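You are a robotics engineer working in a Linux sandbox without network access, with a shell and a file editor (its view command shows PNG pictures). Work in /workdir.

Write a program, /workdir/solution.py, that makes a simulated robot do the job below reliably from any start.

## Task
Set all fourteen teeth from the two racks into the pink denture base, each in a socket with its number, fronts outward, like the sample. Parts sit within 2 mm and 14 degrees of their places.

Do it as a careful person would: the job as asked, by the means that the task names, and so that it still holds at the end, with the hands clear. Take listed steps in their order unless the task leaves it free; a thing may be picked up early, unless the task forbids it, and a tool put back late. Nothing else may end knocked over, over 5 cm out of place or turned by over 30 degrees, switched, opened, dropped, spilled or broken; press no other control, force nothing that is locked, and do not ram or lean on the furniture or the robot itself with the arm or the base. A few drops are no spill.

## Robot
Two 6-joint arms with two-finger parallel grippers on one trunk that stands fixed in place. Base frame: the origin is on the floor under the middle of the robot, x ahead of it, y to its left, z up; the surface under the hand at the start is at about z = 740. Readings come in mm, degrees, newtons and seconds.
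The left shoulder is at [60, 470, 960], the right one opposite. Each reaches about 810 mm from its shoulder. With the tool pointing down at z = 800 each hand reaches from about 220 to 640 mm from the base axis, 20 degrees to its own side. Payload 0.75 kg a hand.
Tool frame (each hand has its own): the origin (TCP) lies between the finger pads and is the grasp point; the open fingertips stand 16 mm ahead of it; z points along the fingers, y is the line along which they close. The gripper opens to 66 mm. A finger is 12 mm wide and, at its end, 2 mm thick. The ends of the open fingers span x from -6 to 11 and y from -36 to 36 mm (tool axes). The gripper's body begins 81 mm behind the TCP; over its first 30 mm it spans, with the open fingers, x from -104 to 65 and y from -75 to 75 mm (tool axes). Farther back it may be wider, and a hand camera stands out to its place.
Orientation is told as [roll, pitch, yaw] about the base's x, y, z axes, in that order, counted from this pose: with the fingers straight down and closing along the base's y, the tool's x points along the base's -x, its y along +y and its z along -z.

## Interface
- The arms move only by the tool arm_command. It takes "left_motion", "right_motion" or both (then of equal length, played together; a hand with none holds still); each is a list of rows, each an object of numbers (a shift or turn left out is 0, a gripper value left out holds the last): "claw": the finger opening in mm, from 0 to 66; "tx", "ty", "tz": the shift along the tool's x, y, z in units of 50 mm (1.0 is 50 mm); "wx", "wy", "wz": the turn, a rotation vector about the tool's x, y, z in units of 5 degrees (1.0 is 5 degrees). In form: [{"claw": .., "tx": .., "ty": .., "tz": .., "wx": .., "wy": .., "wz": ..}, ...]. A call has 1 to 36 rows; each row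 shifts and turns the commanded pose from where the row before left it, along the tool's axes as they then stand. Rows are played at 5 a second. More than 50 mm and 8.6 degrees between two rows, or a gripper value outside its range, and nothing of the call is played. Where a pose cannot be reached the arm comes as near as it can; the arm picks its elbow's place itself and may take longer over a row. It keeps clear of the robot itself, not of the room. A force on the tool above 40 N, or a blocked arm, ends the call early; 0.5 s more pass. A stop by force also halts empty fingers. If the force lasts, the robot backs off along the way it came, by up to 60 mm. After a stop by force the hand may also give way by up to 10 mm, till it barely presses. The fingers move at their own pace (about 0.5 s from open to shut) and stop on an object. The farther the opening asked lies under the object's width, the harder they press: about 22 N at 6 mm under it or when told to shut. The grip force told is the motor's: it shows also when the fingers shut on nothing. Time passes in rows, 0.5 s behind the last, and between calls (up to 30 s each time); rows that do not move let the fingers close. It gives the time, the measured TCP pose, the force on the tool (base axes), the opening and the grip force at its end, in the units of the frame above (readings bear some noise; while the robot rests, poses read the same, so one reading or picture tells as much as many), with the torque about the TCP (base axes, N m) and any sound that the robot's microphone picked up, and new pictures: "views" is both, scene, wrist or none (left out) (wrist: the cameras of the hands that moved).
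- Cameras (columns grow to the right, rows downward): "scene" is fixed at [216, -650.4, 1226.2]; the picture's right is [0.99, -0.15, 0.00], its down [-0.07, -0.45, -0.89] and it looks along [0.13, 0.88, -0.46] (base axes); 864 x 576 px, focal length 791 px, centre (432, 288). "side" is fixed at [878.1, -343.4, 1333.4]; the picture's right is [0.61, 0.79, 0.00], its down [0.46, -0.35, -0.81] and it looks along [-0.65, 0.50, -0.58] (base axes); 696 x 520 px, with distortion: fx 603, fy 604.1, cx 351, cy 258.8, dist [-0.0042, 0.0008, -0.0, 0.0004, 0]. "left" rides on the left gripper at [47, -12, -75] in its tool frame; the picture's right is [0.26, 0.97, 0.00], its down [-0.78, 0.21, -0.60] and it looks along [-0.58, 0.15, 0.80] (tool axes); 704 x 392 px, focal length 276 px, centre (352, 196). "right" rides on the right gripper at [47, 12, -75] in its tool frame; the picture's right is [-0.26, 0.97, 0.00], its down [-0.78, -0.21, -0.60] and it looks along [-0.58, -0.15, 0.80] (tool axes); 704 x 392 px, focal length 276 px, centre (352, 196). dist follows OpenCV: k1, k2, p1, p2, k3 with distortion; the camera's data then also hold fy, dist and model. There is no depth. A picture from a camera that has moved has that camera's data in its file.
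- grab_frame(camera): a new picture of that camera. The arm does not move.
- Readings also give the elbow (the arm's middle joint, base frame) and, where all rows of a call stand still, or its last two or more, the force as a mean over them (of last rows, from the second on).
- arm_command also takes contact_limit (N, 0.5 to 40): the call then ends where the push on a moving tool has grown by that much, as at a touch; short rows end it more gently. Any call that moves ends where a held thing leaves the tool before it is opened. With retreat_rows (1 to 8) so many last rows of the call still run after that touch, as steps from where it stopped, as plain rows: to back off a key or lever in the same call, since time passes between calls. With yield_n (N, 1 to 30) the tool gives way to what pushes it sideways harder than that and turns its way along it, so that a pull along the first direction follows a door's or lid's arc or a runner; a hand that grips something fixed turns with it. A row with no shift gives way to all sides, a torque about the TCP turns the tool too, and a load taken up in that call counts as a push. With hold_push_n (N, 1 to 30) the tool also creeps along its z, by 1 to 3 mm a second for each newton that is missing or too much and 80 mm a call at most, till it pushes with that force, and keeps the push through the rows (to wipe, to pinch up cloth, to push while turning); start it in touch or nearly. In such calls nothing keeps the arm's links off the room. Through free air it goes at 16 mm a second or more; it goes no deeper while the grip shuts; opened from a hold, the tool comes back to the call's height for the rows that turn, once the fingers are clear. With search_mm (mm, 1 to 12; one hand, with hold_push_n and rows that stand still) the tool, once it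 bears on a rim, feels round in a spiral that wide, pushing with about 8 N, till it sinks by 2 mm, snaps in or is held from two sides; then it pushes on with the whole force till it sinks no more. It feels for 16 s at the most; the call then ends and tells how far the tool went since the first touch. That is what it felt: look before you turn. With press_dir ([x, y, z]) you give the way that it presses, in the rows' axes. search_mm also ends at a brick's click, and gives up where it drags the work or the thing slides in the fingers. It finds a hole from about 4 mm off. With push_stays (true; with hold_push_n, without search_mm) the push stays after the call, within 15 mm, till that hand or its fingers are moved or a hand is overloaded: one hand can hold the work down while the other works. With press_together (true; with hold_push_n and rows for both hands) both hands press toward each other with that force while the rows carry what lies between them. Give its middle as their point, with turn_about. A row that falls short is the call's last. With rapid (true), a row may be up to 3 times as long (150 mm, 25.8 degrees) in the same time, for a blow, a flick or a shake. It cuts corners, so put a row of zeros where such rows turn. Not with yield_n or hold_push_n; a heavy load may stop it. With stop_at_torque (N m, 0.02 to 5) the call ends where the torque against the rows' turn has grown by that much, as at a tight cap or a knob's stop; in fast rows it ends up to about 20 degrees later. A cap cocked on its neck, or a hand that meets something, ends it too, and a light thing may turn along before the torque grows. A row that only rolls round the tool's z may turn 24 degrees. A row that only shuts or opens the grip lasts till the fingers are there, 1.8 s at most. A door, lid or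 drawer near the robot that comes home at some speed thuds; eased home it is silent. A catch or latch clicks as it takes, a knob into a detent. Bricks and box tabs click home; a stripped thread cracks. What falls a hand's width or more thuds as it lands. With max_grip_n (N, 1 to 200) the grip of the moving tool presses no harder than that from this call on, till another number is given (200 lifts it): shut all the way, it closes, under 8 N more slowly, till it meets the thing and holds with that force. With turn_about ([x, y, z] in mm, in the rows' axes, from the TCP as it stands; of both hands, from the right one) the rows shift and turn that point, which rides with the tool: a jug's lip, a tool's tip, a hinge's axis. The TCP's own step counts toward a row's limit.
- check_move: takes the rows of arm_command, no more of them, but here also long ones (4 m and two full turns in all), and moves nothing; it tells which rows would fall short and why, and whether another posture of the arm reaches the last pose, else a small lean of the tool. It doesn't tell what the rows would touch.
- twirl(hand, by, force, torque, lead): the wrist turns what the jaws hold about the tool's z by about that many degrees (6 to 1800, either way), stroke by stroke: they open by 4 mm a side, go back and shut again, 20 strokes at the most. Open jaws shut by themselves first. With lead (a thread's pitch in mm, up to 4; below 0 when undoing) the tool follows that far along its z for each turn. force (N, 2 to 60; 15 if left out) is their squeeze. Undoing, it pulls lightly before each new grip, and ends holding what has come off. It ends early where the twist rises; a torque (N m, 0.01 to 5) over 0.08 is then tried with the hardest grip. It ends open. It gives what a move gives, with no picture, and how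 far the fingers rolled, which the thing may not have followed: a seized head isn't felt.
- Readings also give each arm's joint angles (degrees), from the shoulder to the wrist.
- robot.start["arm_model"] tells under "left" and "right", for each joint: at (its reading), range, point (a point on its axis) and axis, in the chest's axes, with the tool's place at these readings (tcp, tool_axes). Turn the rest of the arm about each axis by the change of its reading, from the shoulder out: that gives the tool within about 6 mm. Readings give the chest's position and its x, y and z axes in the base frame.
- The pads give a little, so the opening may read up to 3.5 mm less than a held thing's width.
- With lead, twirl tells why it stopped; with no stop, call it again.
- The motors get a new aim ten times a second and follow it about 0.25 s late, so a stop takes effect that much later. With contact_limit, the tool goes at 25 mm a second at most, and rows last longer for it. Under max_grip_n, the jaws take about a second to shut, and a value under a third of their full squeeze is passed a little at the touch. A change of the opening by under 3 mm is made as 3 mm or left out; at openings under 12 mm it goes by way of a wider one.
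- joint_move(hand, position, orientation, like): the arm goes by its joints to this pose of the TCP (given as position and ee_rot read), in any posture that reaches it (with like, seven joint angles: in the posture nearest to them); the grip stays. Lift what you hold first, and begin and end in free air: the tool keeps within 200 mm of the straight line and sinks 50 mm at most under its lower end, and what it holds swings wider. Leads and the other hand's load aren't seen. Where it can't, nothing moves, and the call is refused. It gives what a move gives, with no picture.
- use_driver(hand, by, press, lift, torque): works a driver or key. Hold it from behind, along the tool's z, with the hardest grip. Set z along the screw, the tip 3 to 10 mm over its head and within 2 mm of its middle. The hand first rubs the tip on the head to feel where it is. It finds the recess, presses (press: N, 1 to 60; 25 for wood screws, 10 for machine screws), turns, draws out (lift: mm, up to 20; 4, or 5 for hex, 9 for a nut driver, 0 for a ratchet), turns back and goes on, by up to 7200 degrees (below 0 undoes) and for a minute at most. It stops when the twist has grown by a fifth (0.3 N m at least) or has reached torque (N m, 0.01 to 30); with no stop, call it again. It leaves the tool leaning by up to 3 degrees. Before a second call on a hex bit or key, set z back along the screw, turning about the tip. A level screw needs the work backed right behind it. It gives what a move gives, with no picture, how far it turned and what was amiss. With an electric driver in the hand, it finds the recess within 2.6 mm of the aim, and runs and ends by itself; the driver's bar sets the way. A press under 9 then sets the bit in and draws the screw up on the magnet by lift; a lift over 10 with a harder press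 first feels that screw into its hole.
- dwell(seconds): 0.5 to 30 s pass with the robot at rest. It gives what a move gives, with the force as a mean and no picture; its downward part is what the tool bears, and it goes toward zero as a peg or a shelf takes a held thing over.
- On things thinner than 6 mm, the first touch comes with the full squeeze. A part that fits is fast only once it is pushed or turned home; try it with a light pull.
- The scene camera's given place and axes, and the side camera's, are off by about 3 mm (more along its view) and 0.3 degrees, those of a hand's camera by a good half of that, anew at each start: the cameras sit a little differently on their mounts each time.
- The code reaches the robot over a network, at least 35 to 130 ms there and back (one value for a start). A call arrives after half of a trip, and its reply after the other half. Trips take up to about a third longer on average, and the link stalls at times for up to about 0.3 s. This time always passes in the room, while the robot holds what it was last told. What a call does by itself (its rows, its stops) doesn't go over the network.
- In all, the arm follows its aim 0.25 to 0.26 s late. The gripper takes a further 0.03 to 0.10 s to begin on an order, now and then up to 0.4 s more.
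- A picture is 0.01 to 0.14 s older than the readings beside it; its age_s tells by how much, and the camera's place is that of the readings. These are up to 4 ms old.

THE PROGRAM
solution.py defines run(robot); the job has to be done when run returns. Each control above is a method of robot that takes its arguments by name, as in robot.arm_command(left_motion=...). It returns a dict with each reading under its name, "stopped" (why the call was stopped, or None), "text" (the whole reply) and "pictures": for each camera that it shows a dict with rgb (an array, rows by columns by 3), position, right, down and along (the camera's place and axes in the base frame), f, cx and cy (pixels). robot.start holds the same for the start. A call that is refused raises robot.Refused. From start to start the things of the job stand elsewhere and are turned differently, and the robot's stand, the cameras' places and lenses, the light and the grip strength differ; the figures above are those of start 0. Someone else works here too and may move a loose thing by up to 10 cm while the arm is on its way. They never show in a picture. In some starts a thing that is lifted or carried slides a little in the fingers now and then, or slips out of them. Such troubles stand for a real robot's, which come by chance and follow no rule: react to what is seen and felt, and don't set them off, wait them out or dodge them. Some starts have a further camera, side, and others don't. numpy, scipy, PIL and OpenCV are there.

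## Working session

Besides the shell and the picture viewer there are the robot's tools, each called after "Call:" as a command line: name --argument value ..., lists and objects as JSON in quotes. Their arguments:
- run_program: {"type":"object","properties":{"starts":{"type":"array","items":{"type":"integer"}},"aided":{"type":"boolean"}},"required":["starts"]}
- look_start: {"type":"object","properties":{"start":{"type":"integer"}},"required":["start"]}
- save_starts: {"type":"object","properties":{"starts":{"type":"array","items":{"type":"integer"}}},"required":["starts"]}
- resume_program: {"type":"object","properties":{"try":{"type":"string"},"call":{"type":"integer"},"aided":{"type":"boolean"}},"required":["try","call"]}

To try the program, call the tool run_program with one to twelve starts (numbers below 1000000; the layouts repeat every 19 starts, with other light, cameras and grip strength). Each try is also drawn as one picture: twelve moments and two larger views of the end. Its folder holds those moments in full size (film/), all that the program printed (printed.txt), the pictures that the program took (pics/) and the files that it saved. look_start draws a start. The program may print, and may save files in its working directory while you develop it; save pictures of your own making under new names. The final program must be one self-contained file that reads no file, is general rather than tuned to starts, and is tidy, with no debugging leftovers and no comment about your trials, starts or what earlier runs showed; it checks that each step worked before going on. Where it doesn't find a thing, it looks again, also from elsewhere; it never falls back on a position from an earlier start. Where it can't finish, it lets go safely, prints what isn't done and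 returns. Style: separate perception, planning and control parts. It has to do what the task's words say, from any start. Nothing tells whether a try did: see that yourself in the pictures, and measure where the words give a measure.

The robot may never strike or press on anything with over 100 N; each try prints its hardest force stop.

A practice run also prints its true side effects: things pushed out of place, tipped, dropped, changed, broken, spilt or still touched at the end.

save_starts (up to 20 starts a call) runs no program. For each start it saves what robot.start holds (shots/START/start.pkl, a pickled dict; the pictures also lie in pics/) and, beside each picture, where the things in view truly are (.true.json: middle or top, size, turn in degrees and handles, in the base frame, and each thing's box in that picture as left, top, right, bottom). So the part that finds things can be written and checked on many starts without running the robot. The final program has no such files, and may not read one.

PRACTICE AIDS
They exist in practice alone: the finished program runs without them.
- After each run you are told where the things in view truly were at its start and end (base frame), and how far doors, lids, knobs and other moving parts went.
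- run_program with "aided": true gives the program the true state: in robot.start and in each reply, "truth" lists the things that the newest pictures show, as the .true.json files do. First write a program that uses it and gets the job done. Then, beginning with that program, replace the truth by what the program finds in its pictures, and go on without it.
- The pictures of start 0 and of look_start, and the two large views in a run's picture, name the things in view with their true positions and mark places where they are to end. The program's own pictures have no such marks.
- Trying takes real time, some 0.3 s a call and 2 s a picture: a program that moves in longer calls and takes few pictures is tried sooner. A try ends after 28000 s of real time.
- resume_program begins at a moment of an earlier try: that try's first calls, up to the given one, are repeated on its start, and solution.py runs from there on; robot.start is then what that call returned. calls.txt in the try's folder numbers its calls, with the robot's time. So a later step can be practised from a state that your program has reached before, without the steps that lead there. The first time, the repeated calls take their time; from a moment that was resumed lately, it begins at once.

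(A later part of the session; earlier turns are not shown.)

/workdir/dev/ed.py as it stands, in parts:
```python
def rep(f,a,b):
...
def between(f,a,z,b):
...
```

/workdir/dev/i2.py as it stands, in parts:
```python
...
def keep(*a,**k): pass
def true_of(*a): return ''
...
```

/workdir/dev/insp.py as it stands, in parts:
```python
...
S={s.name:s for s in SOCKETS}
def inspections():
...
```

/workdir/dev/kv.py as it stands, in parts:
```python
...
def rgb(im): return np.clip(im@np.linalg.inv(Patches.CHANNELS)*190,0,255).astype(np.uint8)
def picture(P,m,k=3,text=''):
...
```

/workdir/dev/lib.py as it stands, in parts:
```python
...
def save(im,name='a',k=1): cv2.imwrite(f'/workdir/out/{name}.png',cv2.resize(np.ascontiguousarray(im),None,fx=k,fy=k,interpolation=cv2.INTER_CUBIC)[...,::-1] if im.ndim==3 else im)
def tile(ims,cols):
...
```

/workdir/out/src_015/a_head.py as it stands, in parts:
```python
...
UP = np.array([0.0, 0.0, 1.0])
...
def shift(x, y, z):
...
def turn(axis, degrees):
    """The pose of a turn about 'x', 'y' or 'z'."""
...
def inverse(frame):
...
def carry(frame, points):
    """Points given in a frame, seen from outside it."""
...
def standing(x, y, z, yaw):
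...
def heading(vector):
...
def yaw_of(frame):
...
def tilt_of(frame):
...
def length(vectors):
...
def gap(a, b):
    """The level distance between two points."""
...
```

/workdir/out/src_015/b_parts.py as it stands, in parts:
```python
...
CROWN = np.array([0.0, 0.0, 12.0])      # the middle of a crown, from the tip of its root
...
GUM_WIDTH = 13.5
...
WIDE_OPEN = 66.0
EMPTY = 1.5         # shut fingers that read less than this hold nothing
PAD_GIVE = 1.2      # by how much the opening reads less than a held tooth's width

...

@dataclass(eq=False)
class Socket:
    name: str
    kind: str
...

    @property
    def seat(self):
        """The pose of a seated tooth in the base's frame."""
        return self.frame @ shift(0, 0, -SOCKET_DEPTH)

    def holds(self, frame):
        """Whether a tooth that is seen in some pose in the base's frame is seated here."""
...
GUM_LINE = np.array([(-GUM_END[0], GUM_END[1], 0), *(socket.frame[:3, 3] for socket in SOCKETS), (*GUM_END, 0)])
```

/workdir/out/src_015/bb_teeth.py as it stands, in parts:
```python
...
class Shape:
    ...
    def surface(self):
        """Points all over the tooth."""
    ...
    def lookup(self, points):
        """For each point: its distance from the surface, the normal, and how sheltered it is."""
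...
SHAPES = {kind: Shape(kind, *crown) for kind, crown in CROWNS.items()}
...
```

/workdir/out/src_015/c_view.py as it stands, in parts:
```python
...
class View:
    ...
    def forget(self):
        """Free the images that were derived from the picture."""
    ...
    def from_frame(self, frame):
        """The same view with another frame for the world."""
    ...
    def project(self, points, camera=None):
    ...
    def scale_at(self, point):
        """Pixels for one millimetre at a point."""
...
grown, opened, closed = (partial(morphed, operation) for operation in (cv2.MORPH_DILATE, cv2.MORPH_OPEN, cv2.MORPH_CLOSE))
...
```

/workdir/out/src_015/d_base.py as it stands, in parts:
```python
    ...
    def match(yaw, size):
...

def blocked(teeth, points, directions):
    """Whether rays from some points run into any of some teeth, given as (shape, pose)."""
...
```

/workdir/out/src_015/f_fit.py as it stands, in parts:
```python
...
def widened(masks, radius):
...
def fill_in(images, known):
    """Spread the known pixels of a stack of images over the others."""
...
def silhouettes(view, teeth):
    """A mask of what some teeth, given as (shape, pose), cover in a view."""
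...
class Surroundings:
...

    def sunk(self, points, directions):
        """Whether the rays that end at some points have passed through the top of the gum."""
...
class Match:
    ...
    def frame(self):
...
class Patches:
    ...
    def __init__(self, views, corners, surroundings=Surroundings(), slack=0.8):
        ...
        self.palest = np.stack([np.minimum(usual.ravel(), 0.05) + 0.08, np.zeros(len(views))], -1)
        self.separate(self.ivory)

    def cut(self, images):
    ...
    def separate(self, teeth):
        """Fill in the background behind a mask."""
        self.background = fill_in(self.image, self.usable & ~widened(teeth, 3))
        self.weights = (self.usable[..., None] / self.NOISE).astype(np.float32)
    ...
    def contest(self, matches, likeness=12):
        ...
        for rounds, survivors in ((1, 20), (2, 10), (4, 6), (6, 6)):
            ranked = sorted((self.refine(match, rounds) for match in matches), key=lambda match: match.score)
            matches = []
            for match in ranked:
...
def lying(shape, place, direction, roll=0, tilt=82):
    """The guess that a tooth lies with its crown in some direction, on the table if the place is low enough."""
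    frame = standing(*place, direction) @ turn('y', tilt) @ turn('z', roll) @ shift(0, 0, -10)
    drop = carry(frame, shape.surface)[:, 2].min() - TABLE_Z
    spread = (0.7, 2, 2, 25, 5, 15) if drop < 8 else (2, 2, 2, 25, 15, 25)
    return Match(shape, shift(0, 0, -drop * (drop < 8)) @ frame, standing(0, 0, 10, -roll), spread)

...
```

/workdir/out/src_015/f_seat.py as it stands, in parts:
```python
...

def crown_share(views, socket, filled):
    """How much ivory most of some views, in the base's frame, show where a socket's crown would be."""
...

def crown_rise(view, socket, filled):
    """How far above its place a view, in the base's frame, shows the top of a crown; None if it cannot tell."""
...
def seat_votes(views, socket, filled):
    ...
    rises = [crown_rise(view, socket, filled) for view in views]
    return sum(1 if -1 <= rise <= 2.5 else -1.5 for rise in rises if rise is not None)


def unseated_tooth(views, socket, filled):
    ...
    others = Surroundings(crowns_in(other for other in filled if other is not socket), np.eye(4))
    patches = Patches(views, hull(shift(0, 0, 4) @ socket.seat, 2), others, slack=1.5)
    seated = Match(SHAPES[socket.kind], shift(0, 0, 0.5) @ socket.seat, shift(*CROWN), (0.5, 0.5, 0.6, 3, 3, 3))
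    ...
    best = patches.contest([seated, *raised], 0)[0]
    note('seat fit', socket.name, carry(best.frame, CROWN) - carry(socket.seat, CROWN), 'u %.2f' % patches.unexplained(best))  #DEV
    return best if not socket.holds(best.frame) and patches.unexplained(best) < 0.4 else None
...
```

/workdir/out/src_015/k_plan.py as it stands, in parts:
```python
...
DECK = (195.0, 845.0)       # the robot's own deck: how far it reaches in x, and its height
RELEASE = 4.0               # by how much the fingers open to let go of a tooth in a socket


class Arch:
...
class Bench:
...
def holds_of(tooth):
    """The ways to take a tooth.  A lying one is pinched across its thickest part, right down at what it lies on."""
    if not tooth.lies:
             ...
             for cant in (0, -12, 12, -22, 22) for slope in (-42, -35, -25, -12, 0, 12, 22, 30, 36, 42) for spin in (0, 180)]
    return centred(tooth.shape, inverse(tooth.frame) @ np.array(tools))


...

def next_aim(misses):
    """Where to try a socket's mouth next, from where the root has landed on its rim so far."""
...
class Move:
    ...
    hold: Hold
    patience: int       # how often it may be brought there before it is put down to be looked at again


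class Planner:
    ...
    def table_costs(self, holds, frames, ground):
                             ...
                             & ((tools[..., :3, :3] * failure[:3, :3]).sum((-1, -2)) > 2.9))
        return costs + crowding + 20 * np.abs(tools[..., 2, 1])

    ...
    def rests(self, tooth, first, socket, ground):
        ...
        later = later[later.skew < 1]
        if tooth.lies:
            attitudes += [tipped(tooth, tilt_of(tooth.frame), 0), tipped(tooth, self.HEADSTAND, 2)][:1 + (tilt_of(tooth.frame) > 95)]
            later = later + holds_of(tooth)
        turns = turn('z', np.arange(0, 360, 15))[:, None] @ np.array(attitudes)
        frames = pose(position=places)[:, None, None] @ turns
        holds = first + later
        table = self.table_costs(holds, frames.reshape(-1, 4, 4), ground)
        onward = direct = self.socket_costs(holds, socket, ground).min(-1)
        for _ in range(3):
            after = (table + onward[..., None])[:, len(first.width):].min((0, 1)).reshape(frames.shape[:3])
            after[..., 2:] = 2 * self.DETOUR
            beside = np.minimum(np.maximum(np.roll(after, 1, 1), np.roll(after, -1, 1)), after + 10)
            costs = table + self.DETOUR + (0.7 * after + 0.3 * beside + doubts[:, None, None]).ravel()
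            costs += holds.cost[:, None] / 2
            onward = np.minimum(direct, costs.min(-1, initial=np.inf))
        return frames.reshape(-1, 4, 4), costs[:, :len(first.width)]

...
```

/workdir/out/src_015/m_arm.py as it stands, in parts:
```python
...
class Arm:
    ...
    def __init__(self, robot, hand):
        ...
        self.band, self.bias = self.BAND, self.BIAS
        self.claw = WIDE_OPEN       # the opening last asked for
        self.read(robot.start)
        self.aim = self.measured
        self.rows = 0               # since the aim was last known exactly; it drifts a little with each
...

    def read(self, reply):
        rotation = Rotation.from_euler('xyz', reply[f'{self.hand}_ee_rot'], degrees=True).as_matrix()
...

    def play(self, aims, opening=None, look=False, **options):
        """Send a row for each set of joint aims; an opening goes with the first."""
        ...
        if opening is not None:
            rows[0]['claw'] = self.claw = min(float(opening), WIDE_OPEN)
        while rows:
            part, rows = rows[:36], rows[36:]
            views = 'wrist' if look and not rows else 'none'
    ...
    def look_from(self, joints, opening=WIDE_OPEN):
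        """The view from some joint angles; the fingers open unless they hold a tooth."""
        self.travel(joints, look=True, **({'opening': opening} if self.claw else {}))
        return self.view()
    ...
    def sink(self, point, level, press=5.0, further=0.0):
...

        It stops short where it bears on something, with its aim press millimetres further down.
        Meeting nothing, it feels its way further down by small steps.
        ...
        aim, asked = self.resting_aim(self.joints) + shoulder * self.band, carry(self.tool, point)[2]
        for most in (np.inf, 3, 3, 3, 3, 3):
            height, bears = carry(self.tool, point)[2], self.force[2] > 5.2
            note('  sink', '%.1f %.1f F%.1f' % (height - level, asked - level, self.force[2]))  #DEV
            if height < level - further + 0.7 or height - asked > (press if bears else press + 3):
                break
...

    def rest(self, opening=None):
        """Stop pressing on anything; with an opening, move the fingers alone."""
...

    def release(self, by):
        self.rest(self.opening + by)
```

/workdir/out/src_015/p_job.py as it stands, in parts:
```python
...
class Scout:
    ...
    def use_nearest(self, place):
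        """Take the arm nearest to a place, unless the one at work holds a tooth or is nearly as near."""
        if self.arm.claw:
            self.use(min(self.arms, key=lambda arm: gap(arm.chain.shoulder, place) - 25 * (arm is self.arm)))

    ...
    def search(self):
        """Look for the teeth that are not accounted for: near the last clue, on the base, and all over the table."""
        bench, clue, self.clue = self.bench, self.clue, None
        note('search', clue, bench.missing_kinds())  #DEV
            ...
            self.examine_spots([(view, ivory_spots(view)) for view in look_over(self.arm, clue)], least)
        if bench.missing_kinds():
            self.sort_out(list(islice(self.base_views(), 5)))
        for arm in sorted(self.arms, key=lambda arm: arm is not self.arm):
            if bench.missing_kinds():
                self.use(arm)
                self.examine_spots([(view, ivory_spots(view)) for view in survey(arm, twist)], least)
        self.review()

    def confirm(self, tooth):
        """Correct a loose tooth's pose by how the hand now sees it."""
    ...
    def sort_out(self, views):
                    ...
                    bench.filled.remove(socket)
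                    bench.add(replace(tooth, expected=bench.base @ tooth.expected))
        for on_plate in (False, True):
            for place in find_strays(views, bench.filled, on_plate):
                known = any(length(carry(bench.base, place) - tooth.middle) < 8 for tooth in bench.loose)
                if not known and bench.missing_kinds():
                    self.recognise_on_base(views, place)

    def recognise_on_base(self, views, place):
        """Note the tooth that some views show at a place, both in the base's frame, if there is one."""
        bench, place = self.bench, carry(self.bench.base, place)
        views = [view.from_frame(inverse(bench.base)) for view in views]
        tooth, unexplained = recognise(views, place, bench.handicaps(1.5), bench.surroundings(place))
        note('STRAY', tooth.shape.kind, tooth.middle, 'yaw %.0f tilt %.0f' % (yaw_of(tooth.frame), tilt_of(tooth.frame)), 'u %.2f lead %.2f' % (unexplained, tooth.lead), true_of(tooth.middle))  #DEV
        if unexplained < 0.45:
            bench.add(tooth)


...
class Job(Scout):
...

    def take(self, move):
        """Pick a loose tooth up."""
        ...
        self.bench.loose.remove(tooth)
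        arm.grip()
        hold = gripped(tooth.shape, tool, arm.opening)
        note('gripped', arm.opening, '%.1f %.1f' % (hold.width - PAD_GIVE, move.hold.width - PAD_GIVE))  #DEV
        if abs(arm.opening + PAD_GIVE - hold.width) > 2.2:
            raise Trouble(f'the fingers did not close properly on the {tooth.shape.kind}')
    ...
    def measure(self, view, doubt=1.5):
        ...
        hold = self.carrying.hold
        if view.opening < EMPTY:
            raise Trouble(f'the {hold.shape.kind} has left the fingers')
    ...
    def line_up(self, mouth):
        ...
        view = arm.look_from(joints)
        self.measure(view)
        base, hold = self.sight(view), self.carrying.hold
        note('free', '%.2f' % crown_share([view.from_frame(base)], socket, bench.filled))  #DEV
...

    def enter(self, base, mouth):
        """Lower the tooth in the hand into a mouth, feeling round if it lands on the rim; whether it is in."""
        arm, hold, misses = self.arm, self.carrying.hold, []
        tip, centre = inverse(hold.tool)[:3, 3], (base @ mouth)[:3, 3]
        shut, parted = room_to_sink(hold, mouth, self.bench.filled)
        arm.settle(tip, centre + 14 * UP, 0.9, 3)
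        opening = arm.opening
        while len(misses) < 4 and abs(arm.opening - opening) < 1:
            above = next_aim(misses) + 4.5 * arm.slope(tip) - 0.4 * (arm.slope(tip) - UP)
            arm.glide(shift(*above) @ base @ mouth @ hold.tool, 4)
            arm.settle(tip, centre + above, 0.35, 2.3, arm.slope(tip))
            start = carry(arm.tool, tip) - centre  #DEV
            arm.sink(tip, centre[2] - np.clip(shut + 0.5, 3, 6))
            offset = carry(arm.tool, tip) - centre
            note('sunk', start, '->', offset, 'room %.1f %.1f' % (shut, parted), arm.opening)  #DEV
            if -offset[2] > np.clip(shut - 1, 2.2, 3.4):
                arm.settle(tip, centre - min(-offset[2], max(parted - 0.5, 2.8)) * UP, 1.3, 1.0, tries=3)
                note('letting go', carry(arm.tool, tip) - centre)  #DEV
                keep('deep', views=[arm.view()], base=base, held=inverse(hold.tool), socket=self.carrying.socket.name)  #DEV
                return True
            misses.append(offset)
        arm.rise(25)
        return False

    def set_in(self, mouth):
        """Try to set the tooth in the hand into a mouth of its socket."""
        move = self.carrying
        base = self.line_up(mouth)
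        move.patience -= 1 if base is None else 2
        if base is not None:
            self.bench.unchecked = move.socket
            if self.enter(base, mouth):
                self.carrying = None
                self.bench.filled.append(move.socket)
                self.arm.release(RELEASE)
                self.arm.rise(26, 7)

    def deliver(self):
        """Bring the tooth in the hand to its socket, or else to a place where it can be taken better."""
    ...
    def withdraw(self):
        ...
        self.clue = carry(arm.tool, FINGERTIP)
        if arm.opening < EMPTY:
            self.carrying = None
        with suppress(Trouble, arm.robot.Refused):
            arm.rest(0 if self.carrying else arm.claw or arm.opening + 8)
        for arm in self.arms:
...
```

```bash
cd /workdir; export OMP_NUM_THREADS=1; cat dev/ed.py dev/build.sh; python3 - <<'E'
exec(open('/workdir/dev/ed.py').read())
# --- soft pinch
rep('b_parts','EMPTY = 1.5         # shut fingers that read less than this hold nothing\n','EMPTY = 0.7         # fingers that shut to within this of what was asked hold nothing\nPINCH = 2.2         # asked to shut this much under a tooth\'s width, the fingers hold it gently\n')
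rep('m_arm',"""        self.claw = WIDE_OPEN       # the opening last asked for
""","""        self.claw = WIDE_OPEN       # the opening last asked for
        self.shut = False           # whether that was meant to grip something
""")
rep('m_arm',"""    def read(self, reply):""","""    @property
    def holding(self):
        return self.shut and self.opening > self.claw + EMPTY

    def read(self, reply):""")
rep('m_arm',"def play(self, aims, opening=None, look=False, **options):","def play(self, aims, opening=None, shut=False, look=False, **options):")
rep('m_arm',"""min(float(opening), WIDE_OPEN)
""","""min(float(opening), WIDE_OPEN)
            self.shut = shut
""")
rep('m_arm',"**({'opening': opening} if self.claw else {}))","**({} if self.shut else {'opening': opening}))")
between('m_arm',"    def rest(self, opening=None):","    def release(",'''    def rest(self, opening=None, shut=False):
        """Stop pressing on anything; with an opening, move the fingers alone."""
        self.play([self.resting_aim(self.joints)] * 2, opening, shut)

    def grip(self, opening):
        self.rest(opening, shut=True)

''')
rep('m_arm',"""        for most in (np.inf, 3, 3, 3, 3, 3):
            height, bears = carry(self.tool, point)[2], self.force[2] > 5.2
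""","""        for most in (6, 3, 3, 3, 3, 3, 3):
            height, force = carry(self.tool, point)[2], self.force[2]
""")
rep('m_arm',"if height < level - further + 0.7 or height - asked > (press if bears else press + 3):","if height < level - further + 0.7 or force > 7.5 or height - asked > (press if force > 5.2 else press + 3):")
rep('m_arm',"It stops short where it bears on something, with its aim press millimetres further down.","It stops short where it bears on something, with its aim at most press millimetres further down.")
rep('p_job',"        if self.arm.claw:\n","        if not self.arm.shut:\n")
rep('p_job','''    def take(self, move):''','''    def close_on(self, tooth, hold):
        """Shut the fingers.  Unless the tooth stands on the table it could spring out of them, so they pinch it gently
        first, and only a boxy back tooth is then squeezed in full."""
        arm, steady = self.arm, not (tooth.lies or self.bench.on_base(tooth.middle))
        if not steady:
            arm.grip(hold.width - PINCH)
            note('pinched', arm.opening, '%.1f' % arm.claw, arm.reply[f'{arm.hand}_grasp_force'])  #DEV
        if steady or (tooth.shape.period == 180 and arm.holding and arm.opening < hold.width + 1.5):
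            arm.grip(0)

    def take(self, move):''')
rep('p_job',"        arm.grip()\n","        self.close_on(tooth, hold)\n")
rep('p_job',"        if abs(arm.opening + PAD_GIVE - hold.width) > 2.2:","        if not arm.holding or abs(arm.opening + PAD_GIVE - hold.width) > 2.2:")
rep('p_job',"        if view.opening < EMPTY:","        if not self.arm.holding:")
rep('p_job',"        if arm.opening < EMPTY:\n","        if not arm.holding:\n")
rep('p_job',"arm.rest(0 if self.carrying else arm.claw or arm.opening + 8)","arm.rest(None if self.carrying else arm.opening + 8 if arm.shut else arm.claw)")
# --- shallow holds
rep('k_plan','''A lying one is pinched across its thickest part, right down at what it lies on."""''','''A lying one is pinched across its thickest part, right down at what it lies on;
    fingers that would miss that part if they stayed a little high are no way."""''')
rep('k_plan',"""    return centred(tooth.shape, inverse(tooth.frame) @ np.array(tools))
""","""    holds, high = (centred(tooth.shape, inverse(tooth.frame) @ shift(0, 0, lift) @ np.array(tools)) for lift in (0, 1.5))
    missed = np.ptp(carry(inverse(holds.tool), tooth.shape.surface[::3])[..., 1], axis=-1) - high.width
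    return holds[missed <= missed.min() + 0.15]
""")
rep('k_plan',"return costs + crowding + 20 * np.abs(tools[..., 2, 1])","return costs + crowding + 45 * np.abs(tools[..., 2, 1])")
# --- one try for each measurement, with the depth learnt from the misses
between('k_plan',"def next_aim(misses):","@dataclass(eq=False)\nclass Move:",'''def next_aim(misses, sight):
    """Where to try a socket's mouth next, from where the root has landed on its rim so far.

    The camera misjudges distances along its line of sight; the height of those landings tells by how much.
    """
    depth = 0.7 * (np.mean([np.clip(miss[2], -2.4, 2) for miss in misses]) + GIVE_WAY) * sight / sight[2] if misses else np.zeros(3)
    grid = np.mgrid[-3:3.1:0.25, -3:3.1:0.25, 0:1].reshape(3, -1).T
    belief = np.exp(-(length(grid) / 1.3) ** 2)
    for miss in misses:
        belief *= 1 - 0.9 * np.exp(-(gap(depth + grid, miss) / 0.9) ** 4)
    return depth + grid[(np.exp(-(length(grid[:, None] - grid) / 0.8) ** 2) @ belief).argmax()]


''')
rep('k_plan',"to let go of a tooth in a socket\n","to let go of a tooth in a socket\nGIVE_WAY = 0.7              # by how much deeper than it is an arm reads when it bears on something\n")
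rep('k_plan',"to be looked at again\n","to be looked at again\n    misses: list = field(default_factory=list)      # where its root has landed on the rim, from the mouth\n")
between('p_job',"    def enter(self, base, mouth):","    def deliver(self):",'''    def enter(self, base, mouth):
        """Lower the tooth in the hand into a mouth; whether it went in."""
        arm, move = self.arm, self.carrying
        tip, centre = inverse(move.hold.tool)[:3, 3], (base @ mouth)[:3, 3]
        shut, parted = room_to_sink(move.hold, mouth, self.bench.filled)
        aim = centre + next_aim(move.misses, centre - (arm.tool @ arm.calibration.mount)[:3, 3])
        arm.settle(tip, aim + 14 * UP, 0.9, 3)
        above = aim + 4.5 * arm.slope(tip) - 0.4 * (arm.slope(tip) - UP)
        arm.glide(shift(*above - centre) @ base @ mouth @ move.hold.tool, 4)
        arm.settle(tip, above, 0.35, 2.3, arm.slope(tip))
        start = carry(arm.tool, tip)
        arm.sink(tip, aim[2] - np.clip(shut + 0.5, 3, 6))
        height = carry(arm.tool, tip)[2]
        note('sunk', start - centre, '->', carry(arm.tool, tip) - centre, 'room %.1f %.1f' % (shut, parted), arm.opening, 'aim', aim - centre)  #DEV
        if aim[2] - height < np.clip(shut - 1, 2.2, 3.4):
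            move.misses.append(start + (height + GIVE_WAY - start[2]) * arm.slope(tip) - GIVE_WAY * UP - centre)
            arm.rise(25)
            return False
        arm.settle(tip, np.r_[aim[:2], max(height, aim[2] - max(parted - 0.5, 2.8))], 1.3, 1.0, tries=3)
        note('letting go', carry(arm.tool, tip) - centre)  #DEV
        keep('deep', views=[arm.view()], base=base, held=inverse(move.hold.tool), socket=move.socket.name)  #DEV
        return True

    def set_in(self, mouth):
        """Try to set the tooth in the hand into a mouth of its socket."""
        move = self.carrying
        base = self.line_up(mouth)
        move.patience -= 1
        if base is not None:
            self.bench.unchecked = move.socket
            if self.enter(base, mouth):
                self.carrying = None
                self.bench.filled.append(move.socket)
                self.arm.release(RELEASE)
                self.arm.rise(26, 7)

''')
rep('p_job',"""        self.measure(view)
""","""        self.measure(view, 5 if self.carrying.misses else 1.5)
""")
# --- seat check
rep('f_seat','''def crown_rise(''','''def overhang(view, socket, filled):
    """How many square millimetres of the gum round a socket's crown a view, in the base's frame, shows covered by ivory."""
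    gum, scale = np.zeros(view.rgb.shape[:2], np.uint8), view.scale_at(carry(socket.seat, CROWN))
    pads = GUM_LINE[:, None] + carry(turn('z', np.arange(0, 360, 45)), (GUM_WIDTH / 2 - 1, 0, -0.5))
    for part in [*np.hstack([pads[1:], pads[:-1]]), GUM_LINE[2:-2]]:
        cv2.fillConvexPoly(gum, cv2.convexHull(view.project(np.vstack([part, part - 5 * UP])).astype(np.int32)), 1)
    ring = grown(silhouettes(view, crowns_in([socket])), round(4 * scale)) > grown(silhouettes(view, crowns_in(filled)), round(scale))
    return np.sum(ivory_on_base(view, 0.035)[ring & (gum > 0)]) / scale ** 2


def crown_rise(''')
rep('f_seat','''def crown_share(''','''def ivory_on_base(view, least):
    red, green, _ = np.moveaxis(view.colour, -1, 0) + 0.04
    return (view.yellowness - 0.2 * np.log(red / green) > least) & (green > 0.2) & (red < 1.25 * green) & ~view.finger_mask


def crown_share(''')
rep('f_seat',"""    return sum(1 if -1 <= rise <= 2.5 else -1.5 for rise in rises if rise is not None)
""","""    return (sum(1 if -1 <= rise <= 2.5 else -1.5 for rise in rises if rise is not None)
            - 9 * any(overhang(view, socket, filled) > 6 for view in views))
""")
between('f_seat',"    patches = Patches(views, hull(shift(0, 0, 4) @ socket.seat, 2)","    note('seat fit'","""    patches = Patches(views, hull(shift(0, 0, 4) @ socket.seat, 5), others, slack=1.5)
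    seated = Match(SHAPES[socket.kind], shift(0, 0, 0.5) @ socket.seat, shift(*CROWN), (0.5, 0.5, 0.6, 3, 3, 3))
    rivals = [replace(seated, expected=shift(0, 0, rise) @ socket.seat, spread=(1.5, 1.5, 1.5, 12, 12, 20)) for rise in (3.5, 6.5)]
    rivals += [lying(seated.shape, socket.frame[:3, 3] + 3 * UP, direction, roll, 90) for direction in range(0, 360, 30) for roll in (0, 90)]
    best = patches.contest([seated, *(replace(rival, handicap=1.25) for rival in rivals)], 0)[0]
""")
rep('f_seat',"'u %.2f' % patches.unexplained(best))","'tilt %.0f u %.2f' % (tilt_of(best.frame), patches.unexplained(best)))")
rep('f_fit',"""    spread = (0.7, 2, 2, 25, 5, 15) if drop < 8 else (2, 2, 2, 25, 15, 25)
    return Match(shape, shift(0, 0, -drop * (drop < 8)) @ frame, standing(0, 0, 10, -roll), spread)""","""    if abs(drop) > 12:
        return Match(shape, frame, standing(0, 0, 10, -roll), (2, 2, 2, 25, 15, 25))
    return Match(shape, shift(0, 0, -drop) @ frame, standing(0, 0, 10, -roll), (0.7, 2, 2, 25, 5, 15))""".replace('abs(drop) > 12','not -30 < drop < 8'))
rep('f_fit',"on the table if the place is low enough.","on the table if the place is about level with that.")
rep('p_job',"""                    bench.add(replace(tooth, expected=bench.base @ tooth.expected))
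        for on_plate in (False, True):
            for place in find_strays(views, bench.filled, on_plate):
                known = any(length(carry(bench.base, place) - tooth.middle) < 8 for tooth in bench.loose)
                if not known and bench.missing_kinds():
                    self.recognise_on_base(views, place)

    def recognise_on_base(self, views, place):
        \"\"\"Note the tooth that some views show at a place, both in the base's frame, if there is one.\"\"\"
        bench, place = self.bench, carry(self.bench.base, place)
        views = [view.from_frame(inverse(bench.base)) for view in views]
        tooth, unexplained = recognise(views, place, bench.handicaps(1.5), bench.surroundings(place))
        note('STRAY', tooth.shape.kind, tooth.middle, 'yaw %.0f tilt %.0f' % (yaw_of(tooth.frame), tilt_of(tooth.frame)), 'u %.2f lead %.2f' % (unexplained, tooth.lead), true_of(tooth.middle))  #DEV
        if unexplained < 0.45:
            bench.add(tooth)
""","""                    if tooth.lies:
                        self.recognise_on_base(views, [tooth.middle])
                    else:
                        bench.add(replace(tooth, expected=bench.base @ tooth.expected))
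        self.recognise_on_base(views, find_strays(views, bench.filled))

    def recognise_on_base(self, views, places):
        \"\"\"Note the missing teeth that some views show at any of some places, all in the base's frame.\"\"\"
        bench, views = self.bench, [view.from_frame(inverse(self.bench.base)) for view in views]
        for place in carry(bench.base, np.reshape(places, (-1, 3))):
            if bench.missing_kinds() and all(length(place - tooth.middle) > 8 for tooth in bench.loose):
                tooth, unexplained = recognise(views, place, bench.handicaps(1.5), bench.surroundings(place))
                note('STRAY', tooth.shape.kind, tooth.middle, 'yaw %.0f tilt %.0f' % (yaw_of(tooth.frame), tilt_of(tooth.frame)), 'u %.2f lead %.2f' % (unexplained, tooth.lead), true_of(tooth.middle))  #DEV
                if unexplained < 0.45:
                    bench.add(tooth)
""")
rep('p_job',"""        if bench.missing_kinds():
            self.sort_out(list(islice(self.base_views(), 5)))
""","""        if bench.missing_kinds():
            of_base = list(islice(self.base_views(), 5))
            keep('ofbase', views=of_base, bases=[view.tool @ view.calibration.mount @ inverse(view.camera) for view in of_base], filled=[socket.name for socket in bench.filled])  #DEV
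            self.sort_out(of_base)
""")
rep('p_job',"""        self.review()

    def confirm""","""        if bench.missing_kinds():
            self.recognise_on_base(of_base, find_strays(of_base, bench.filled, on_plate=True))
        self.review()

    def confirm""")
rep('p_job',"near the last clue, on the base, and all over the table.","near the last clue, on the gum, all over the table,\n        and last on the base's plate, where they are hardest to tell.")
rep('p_job',"bench, clue, self.clue = self.bench, self.clue, None","bench, clue, self.clue, of_base = self.bench, self.clue, None, []")
E
dev/build.sh
cat > dev/m11.py <<'E'
exec(open('/workdir/dev/insp.py').read())
note=print
t0=time.time();H=[]
for run,f,V,seated,astray in inspections():
    if not f or not V: continue
    for s in f:
        if s is f[-1] or s not in seated:
            h=[overhang(v,s,f) for v in V];ok=s in seated
            if ok: H+=h
            if not ok or max(h)>4:
                print(run,V[0].n,s.name,ok,np.round(h,1))
                if len(V)>2 or V[0].n==225:
                    t=time.time();m=unseated_tooth(V,s,f);print('    ->',None if m is None else (m.middle,tilt_of(m.frame)),astray,'%.0fs'%(time.time()-t))
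    for v in V: v.forget()
print(np.percentile(H,[50,90,95,99,100]))
E
python3 dev/m11.py
```

```text
def rep(f,a,b):
    p='/workdir/src/'+f+'.py';s=open(p).read();assert s.count(a)==1,(f,s.count(a),a[:70]);open(p,'w').write(s.replace(a,b))
def between(f,a,z,b):
    p='/workdir/src/'+f+'.py';s=open(p).read();assert s.count(a)==1,(f,s.count(a),a[:70]);i=s.index(a);j=s.index(z,i) if z else len(s);open(p,'w').write(s[:i]+b+s[j:])
#!/bin/bash
# build.sh [dev test file ...]  -> solution.py with logging wrapper;  build.sh final -> clean
cd /workdir
if [ "$1" == final ]; then cat src/*.py | grep -v '#DEV$' > solution.py; else cat src/*.py $(for f in "$@"; do echo dev/$f.py; done) dev/wrap.py > solution.py; fi
cat src/*.py | grep -v '#DEV$' > out/lib.py; python3 -m py_compile solution.py
014_start11 991 1 right True [7.50 24.30 5.80 16.00 11.50 9.80]
    -> None [] 18s
015_start3 225 4 left False [14.90 0.00]
    -> (array([-24.10, -10.55, 2.75]), np.float64(94.18328542272815)) [('premolar', array([-23.58, -10.25, 2.50]), 97)] 5s
015_start3 252 4 left False [17.90 0.00]
015_start3 284 4 left False [0.00 20.80 0.00 15.80 0.00]
    -> (array([-23.45, -11.30, 2.71]), np.float64(95.1331139109668)) [('premolar', array([-23.58, -10.25, 2.50]), 97)] 12s
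015_start3 284 5 left True [0.00 0.20 0.00 6.00 0.00]
    -> None [('premolar', array([-23.58, -10.25, 2.50]), 97)] 13s
015_start3 325 4 left False [19.10 0.00 17.40 0.00 0.70]
    -> None [('premolar', array([-23.58, -10.25, 2.50]), 97)] 12s
015_start3 379 4 left False [0.00 18.60]
015_start3 403 4 left False [1.20 11.10]
015_start3 428 4 left False [0.00 18.70]
015_start3 483 4 left False [0.00 17.00]
015_start3 507 4 left False [17.70 0.00]
015_start3 536 4 left False [0.00 18.90]
015_start3 566 4 left False [9.00 0.00]
015_start3 627 4 left False [17.70 0.00 18.40 0.00 0.00]
    -> None [('premolar', array([-23.58, -10.25, 2.50]), 97)] 11s
015_start3 657 4 left False [10.30 1.20 0.20 0.00]
    -> (array([-23.47, -11.09, 2.96]), np.float64(98.00773434746166)) [('premolar', array([-23.58, -10.25, 2.50]), 97)] 10s
[0.00 0.00 0.00 6.69 24.30]
```

```bash
cd /workdir; export OMP_NUM_THREADS=1; cat > dev/m12.py <<'E'
exec(open('/workdir/dev/insp.py').read())
ims=[]
for run,f,V,seated,astray in inspections():
    if run=='015_start3' and V[0].n in(325,627):
        s=S['4 left'];others = Surroundings(crowns_in(other for other in f if other is not s), np.eye(4))
        P=Patches(V,hull(shift(0,0,4)@s.seat,5),others,slack=1.5)
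        seated = Match(SHAPES[s.kind], shift(0, 0, 0.5) @ s.seat, shift(*CROWN), (0.5, 0.5, 0.6, 3, 3, 3))
        R=[lying(seated.shape, s.frame[:3, 3] + 3 * UP, d, roll, 90) for d in range(0, 360, 30) for roll in (0, 90)]
        ms=P.contest([seated]+R,0)
        for m in ms+[P.refine(seated)]: print(m.middle,'%.0f %.0f cost %.0f u %.2f'%(tilt_of(m.frame),heading(m.frame[:3,2]),m.cost,P.unexplained(m)))
        ims.append(picture(P,ms[0],2))
save(tile(ims,1))
E
python3 dev/m12.py
```

```text
[-21.31 -9.04 0.34] 10 -72 cost 6003 u 0.35
[-20.98 -6.19 2.66] 99 -65 cost 6185 u 0.36
[-23.42 -10.44 2.21] 96 24 cost 6750 u 0.39
[-20.73 -6.98 2.64] 98 -76 cost 6863 u 0.40
[-21.72 -6.90 2.63] 101 -60 cost 7545 u 0.44
[-21.62 -6.75 2.65] 102 -48 cost 7942 u 0.46
[-21.10 -9.31 0.56] 6 -90 cost 5755 u 0.34
[-21.61 -6.83 2.71] 90 -52 cost 4109 u 0.31
[-21.11 -6.25 2.89] 89 -68 cost 4204 u 0.31
[-19.74 -11.14 3.49] 98 111 cost 4349 u 0.33
[-20.11 -11.06 2.94] 104 112 cost 4739 u 0.35
[-20.82 -9.15 0.16] 8 -80 cost 4771 u 0.36
[-21.04 -7.54 3.16] 98 -65 cost 4920 u 0.37
[-20.87 -9.45 0.04] 3 -82 cost 4391 u 0.33
```

View /workdir/out/a.png

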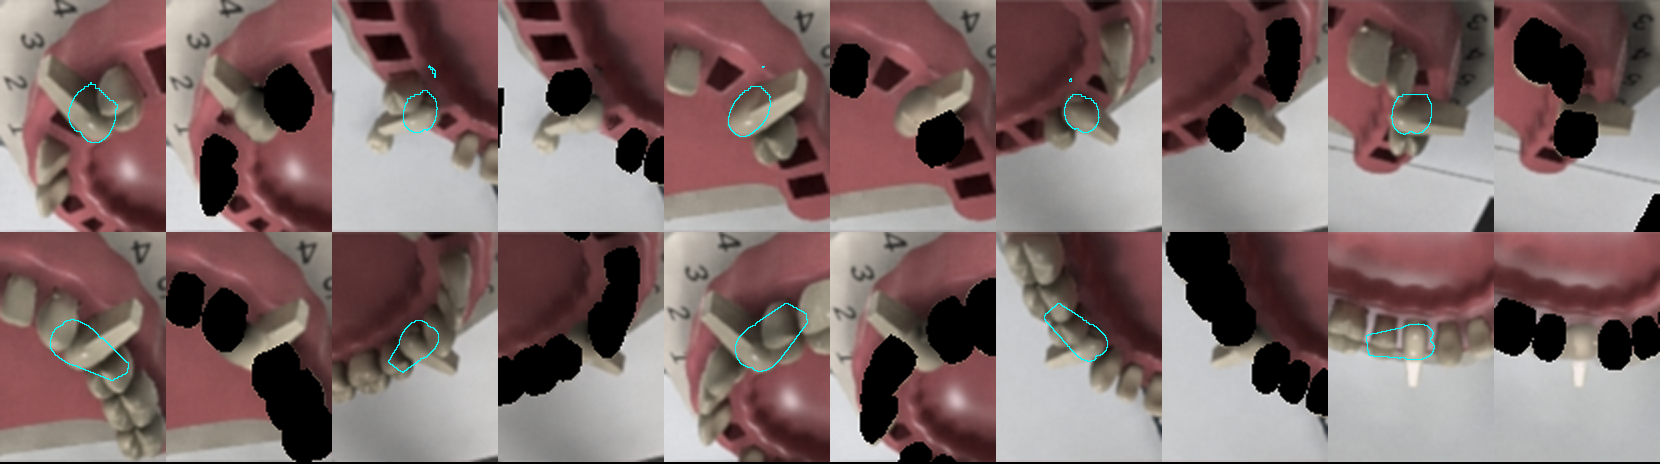

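```bash
cd /workdir; export OMP_NUM_THREADS=1; python3 - <<'E'
exec(open('/workdir/dev/ed.py').read())
between('f_seat','def ivory_on_base(','def crown_share(','')
between('f_seat','def overhang(','def crown_rise(','''def overhang(view, socket, filled):
    """How many square millimetres of the gum round a socket's crown a view, in the base's frame, shows covered by ivory."""
    scale = view.scale_at(carry(socket.seat, CROWN))
    ring = grown(silhouettes(view, crowns_in([socket])), round(4 * scale)) > grown(silhouettes(view, crowns_in(filled)), round(scale))
    return np.sum(ring & ivory_on_gum(view)) / scale ** 2


''')
rep('d_base','def blocked(','''def ivory_on_gum(view):
    """A mask of where a view, in the base's frame, shows ivory in place of the pink gum or palate."""
    gum = np.zeros(view.rgb.shape[:2], np.uint8)
    pads = GUM_LINE[:, None] + carry(turn('z', np.arange(0, 360, 45)), (GUM_WIDTH / 2 - 1, 0, -0.5))
    for part in [*np.hstack([pads[1:], pads[:-1]]), GUM_LINE[2:-2]]:
        cv2.fillConvexPoly(gum, cv2.convexHull(view.project(np.vstack([part, part - 5 * UP])).astype(np.int32)), 1)
    red, green, _ = np.moveaxis(view.colour, -1, 0) + 0.04
    return (gum > view.finger_mask) & (view.yellowness - 0.2 * np.log(red / green) > 0.035) & (green > 0.2) & (red < 1.25 * green)


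def blocked(''')
rep('f_fit','''    def sunk(self''','''    def pierced_by(self, match):
        """Whether a tooth's axis would run through one of the others."""
        axis = carry(match.frame, np.outer(np.arange(1, 15, 1.5), UP))
        return any(shape.lookup(carry(inverse(frame), axis))[:, 0].min() < 0 for shape, frame in self.teeth)

    def sunk(self''')
rep('f_fit','''        self.separate(self.ivory)
''','''        self.on_gum = surroundings.base is not None and self.cut([ivory_on_gum(view.from_frame(surroundings.base)) for view in views])
        self.separate(self.ivory)
''')
rep('f_fit','''        """Fill in the background behind a mask."""
        self.background = fill_in(self.image, self.usable & ~widened(teeth, 3))''','''        """Fill in the background behind a mask, and behind all ivory on the gum."""
        self.background = fill_in(self.image, self.usable & ~widened(teeth | (self.on_gum & self.usable), 3))''')
rep('f_fit',"for match in matches), key=lambda match: match.score)","for match in matches),\n                            key=lambda match: (self.surroundings.pierced_by(match), match.score))")
E
dev/build.sh; python3 dev/m12.py; python3 dev/m11.py | grep -B1 -e '->'
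```

```text
[-23.67 -10.96 2.55] 96 24 cost 7421 u 0.19
[-24.32 -10.98 2.86] 98 26 cost 11651 u 0.29
[-23.28 -9.46 2.56] 106 15 cost 15606 u 0.39
[-24.33 -8.85 2.81] 104 16 cost 17245 u 0.43
[-22.34 -11.12 2.01] 100 45 cost 18588 u 0.47
[-21.60 -9.36 1.19] 7 -82 cost 24062 u 0.60
[-21.13 -9.48 0.64] 6 -100 cost 24042 u 0.60
[-23.45 -11.21 2.36] 97 29 cost 6119 u 0.20
[-23.85 -10.49 2.50] 97 30 cost 10908 u 0.35
[-22.05 -9.22 2.35] 107 15 cost 14182 u 0.46
[-23.24 -9.36 2.53] 104 15 cost 14821 u 0.48
[-22.30 -10.92 2.80] 102 50 cost 15745 u 0.51
[-21.32 -9.33 0.76] 4 -64 cost 17485 u 0.57
[-21.41 -9.33 0.82] 7 -72 cost 17322 u 0.56
014_start11 991 1 right True [7.50 24.30 5.80 16.00 11.50 9.80]
    -> None [] 19s
015_start3 225 4 left False [14.90 0.00]
    -> (array([-24.36, -10.70, 2.98]), np.float64(94.18096507987367)) [('premolar', array([-23.58, -10.25, 2.50]), 97)] 6s
--
015_start3 284 4 left False [0.00 20.80 0.00 15.80 0.00]
    -> (array([-23.74, -11.31, 2.85]), np.float64(95.332107716291)) [('premolar', array([-23.58, -10.25, 2.50]), 97)] 13s
015_start3 284 5 left True [0.00 0.20 0.00 6.00 0.00]
    -> None [('premolar', array([-23.58, -10.25, 2.50]), 97)] 13s
015_start3 325 4 left False [19.10 0.00 17.40 0.00 0.70]
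    -> (array([-23.67, -10.96, 2.55]), np.float64(96.33682213501358)) [('premolar', array([-23.58, -10.25, 2.50]), 97)] 13s
--
015_start3 627 4 left False [17.70 0.00 18.40 0.00 0.00]
    -> (array([-23.45, -11.21, 2.36]), np.float64(97.47724732404703)) [('premolar', array([-23.58, -10.25, 2.50]), 97)] 12s
015_start3 657 4 left False [10.30 1.20 0.20 0.00]
    -> (array([-23.30, -11.04, 3.15]), np.float64(97.38872035100137)) [('premolar', array([-23.58, -10.25, 2.50]), 97)] 11s
```

View /workdir/out/a.png

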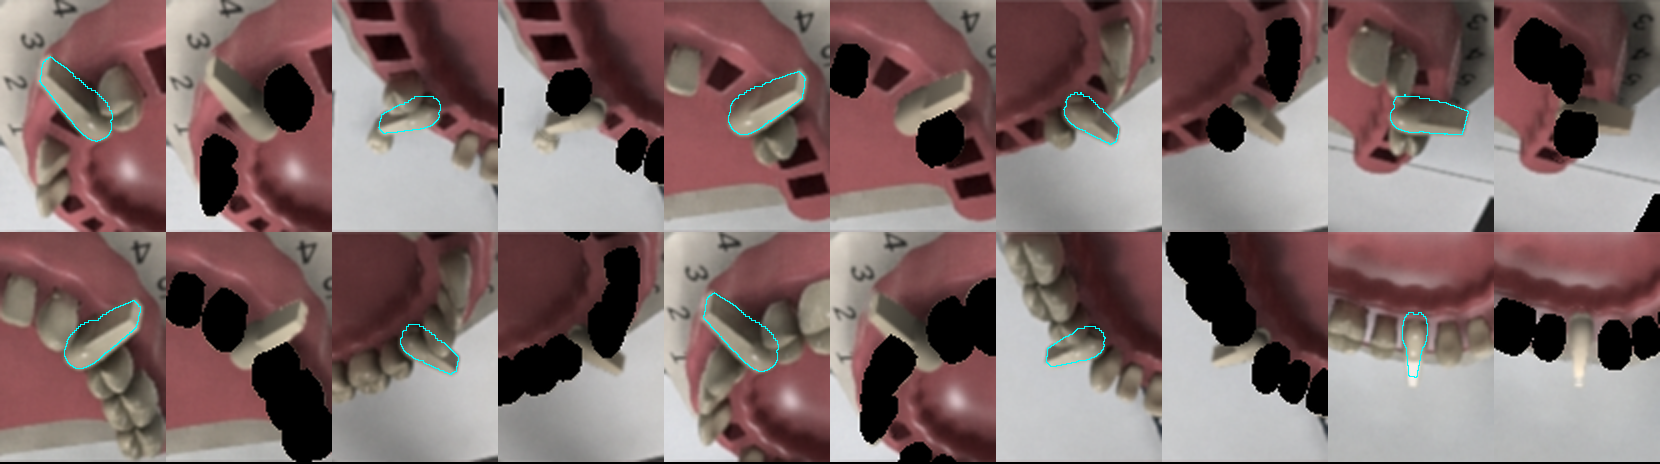

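```bash
cd /workdir; ls; wc -l src/*.py; cat dev/build.sh; cat dev/wrap.py; ls runs | tail -20
```

```text
__pycache__
dev
old
out
pics
runs
shots
solution.py
src
start0
   159 src/a_head.py
    96 src/b_parts.py
   117 src/bb_teeth.py
   232 src/c_view.py
   187 src/d_base.py
    80 src/e_spot.py
   355 src/f_fit.py
    92 src/f_seat.py
    38 src/g_table.py
   471 src/k_plan.py
   205 src/m_arm.py
   126 src/n_survey.py
   461 src/p_job.py
  2619 total
#!/bin/bash
# build.sh [dev test file ...]  -> solution.py with logging wrapper;  build.sh final -> clean
cd /workdir
if [ "$1" == final ]; then cat src/*.py | grep -v '#DEV$' > solution.py; else cat src/*.py $(for f in "$@"; do echo dev/$f.py; done) dev/wrap.py > solution.py; fi
cat src/*.py | grep -v '#DEV$' > out/lib.py; python3 -m py_compile solution.py


# ---- development wrapper
import pickle as _pk, sys as _sys, time as _time, traceback as _tb, resource as _rs
np.set_printoptions(suppress=True,linewidth=220,precision=2,formatter={'float':lambda v:'%.1f'%v})
CAP=2400
class _Log:
    def __init__(s,r):
        s.r=r;s.start=r.start;s.Refused=r.Refused;s.f=open('log.pkl','wb');s.k=open('keep.pkl','wb');s.n=0;s.t=0;s.truth=[];s.put('start',{},r.start)
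    def put(s,name,kw,rep):
        d={k:v for k,v in rep.items()};d['pictures']={c:dict(p,rgb=cv2.imencode('.png',np.asarray(p['rgb']))[1]) for c,p in (rep.get('pictures') or {}).items()};d['call']=name;d['kw']=kw
        for p in (rep.get('pictures') or {}).values(): p['n']=s.n
        s.t=rep.get('time',s.t)
        if rep.get('truth'): s.truth=rep['truth']
        _pk.dump(d,s.f);s.f.flush()
        if rep.get('stopped') or 'reach' in rep.get('text','') or 'sound' in rep.get('text',''): print('#%d'%s.n,'STOP',rep.get('stopped'),[l for l in rep['text'].split('\n') if 'reach' in l or 'sound' in l],flush=True)
    def __getattr__(s,name):
        def call(**kw):
            if s.t>CAP: raise RuntimeError('time cap')
            rep=getattr(s.r,name)(**kw);s.n+=1;s.put(name,kw,rep);return rep
        return call
_run=run;_vi=View.__init__
def _init(s,p,*a): _vi(s,p,*a);s.n=p.get('n')
View.__init__=_init
_TR=[]
def note(*a):
    if a[0]=='TROUBLE':
        _TR.append(1)
        if len(_TR)>10: print(*a);raise RuntimeError('too many troubles')
    print('#%d t%.0f'%(_R.n,_R.t),*a,flush=True)
def true_of(p,rel=False):
    T=[t for t in _R.truth if t['name'] in SHAPES]
    if not T: return ''
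    t=min(T,key=lambda t:length(t['centre']-p));return '| TRUE %s d%s yaw %.0f tilt %.0f'%(t['name'][:7],np.array(t['centre'])-p,t['yaw'],t['tilt'])
def keep(tag,**kw):
    if 'views' in kw: kw['views']=[dict(n=v.n,hand='left' if v.calibration.chain.shoulder[1]>0 else 'right',joints=v.joints,opening=v.opening,cal=(v.calibration.values,v.calibration.nominal_mount)) for v in kw['views']]
    if kw.get('tooth') is not None: m=kw['tooth'];kw['tooth']=dict(vars(m),shape=m.shape.kind)
    _pk.dump(dict(tag=tag,n=_R.n,truth=_R.truth,**kw),_R.k);_R.k.flush()
def run(robot):
    global _R
    old=_sys.stdout;_sys.stdout=open('out.txt','w');t0=_time.time();c0=_time.process_time();_R=_Log(robot)
    try: _run(_R)
    except Exception: print(_tb.format_exc())
    finally:
        print('wall %.0f cpu %.0f mem %.0f'%(_time.time()-t0,_time.process_time()-c0,_rs.getrusage(0).ru_maxrss/1000));_sys.stdout.close();_sys.stdout=old;print(''.join(open('out.txt').readlines()[-3:])[-300:])
012_start14
012_start9
013_start1
013_start12
013_start2
013_start4
013_start6
013_start7
014_start10
014_start11
014_start17
014_start3
014_start5
014_start9
015_start10
015_start12
015_start13
015_start3
015_start8
015_start9
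```

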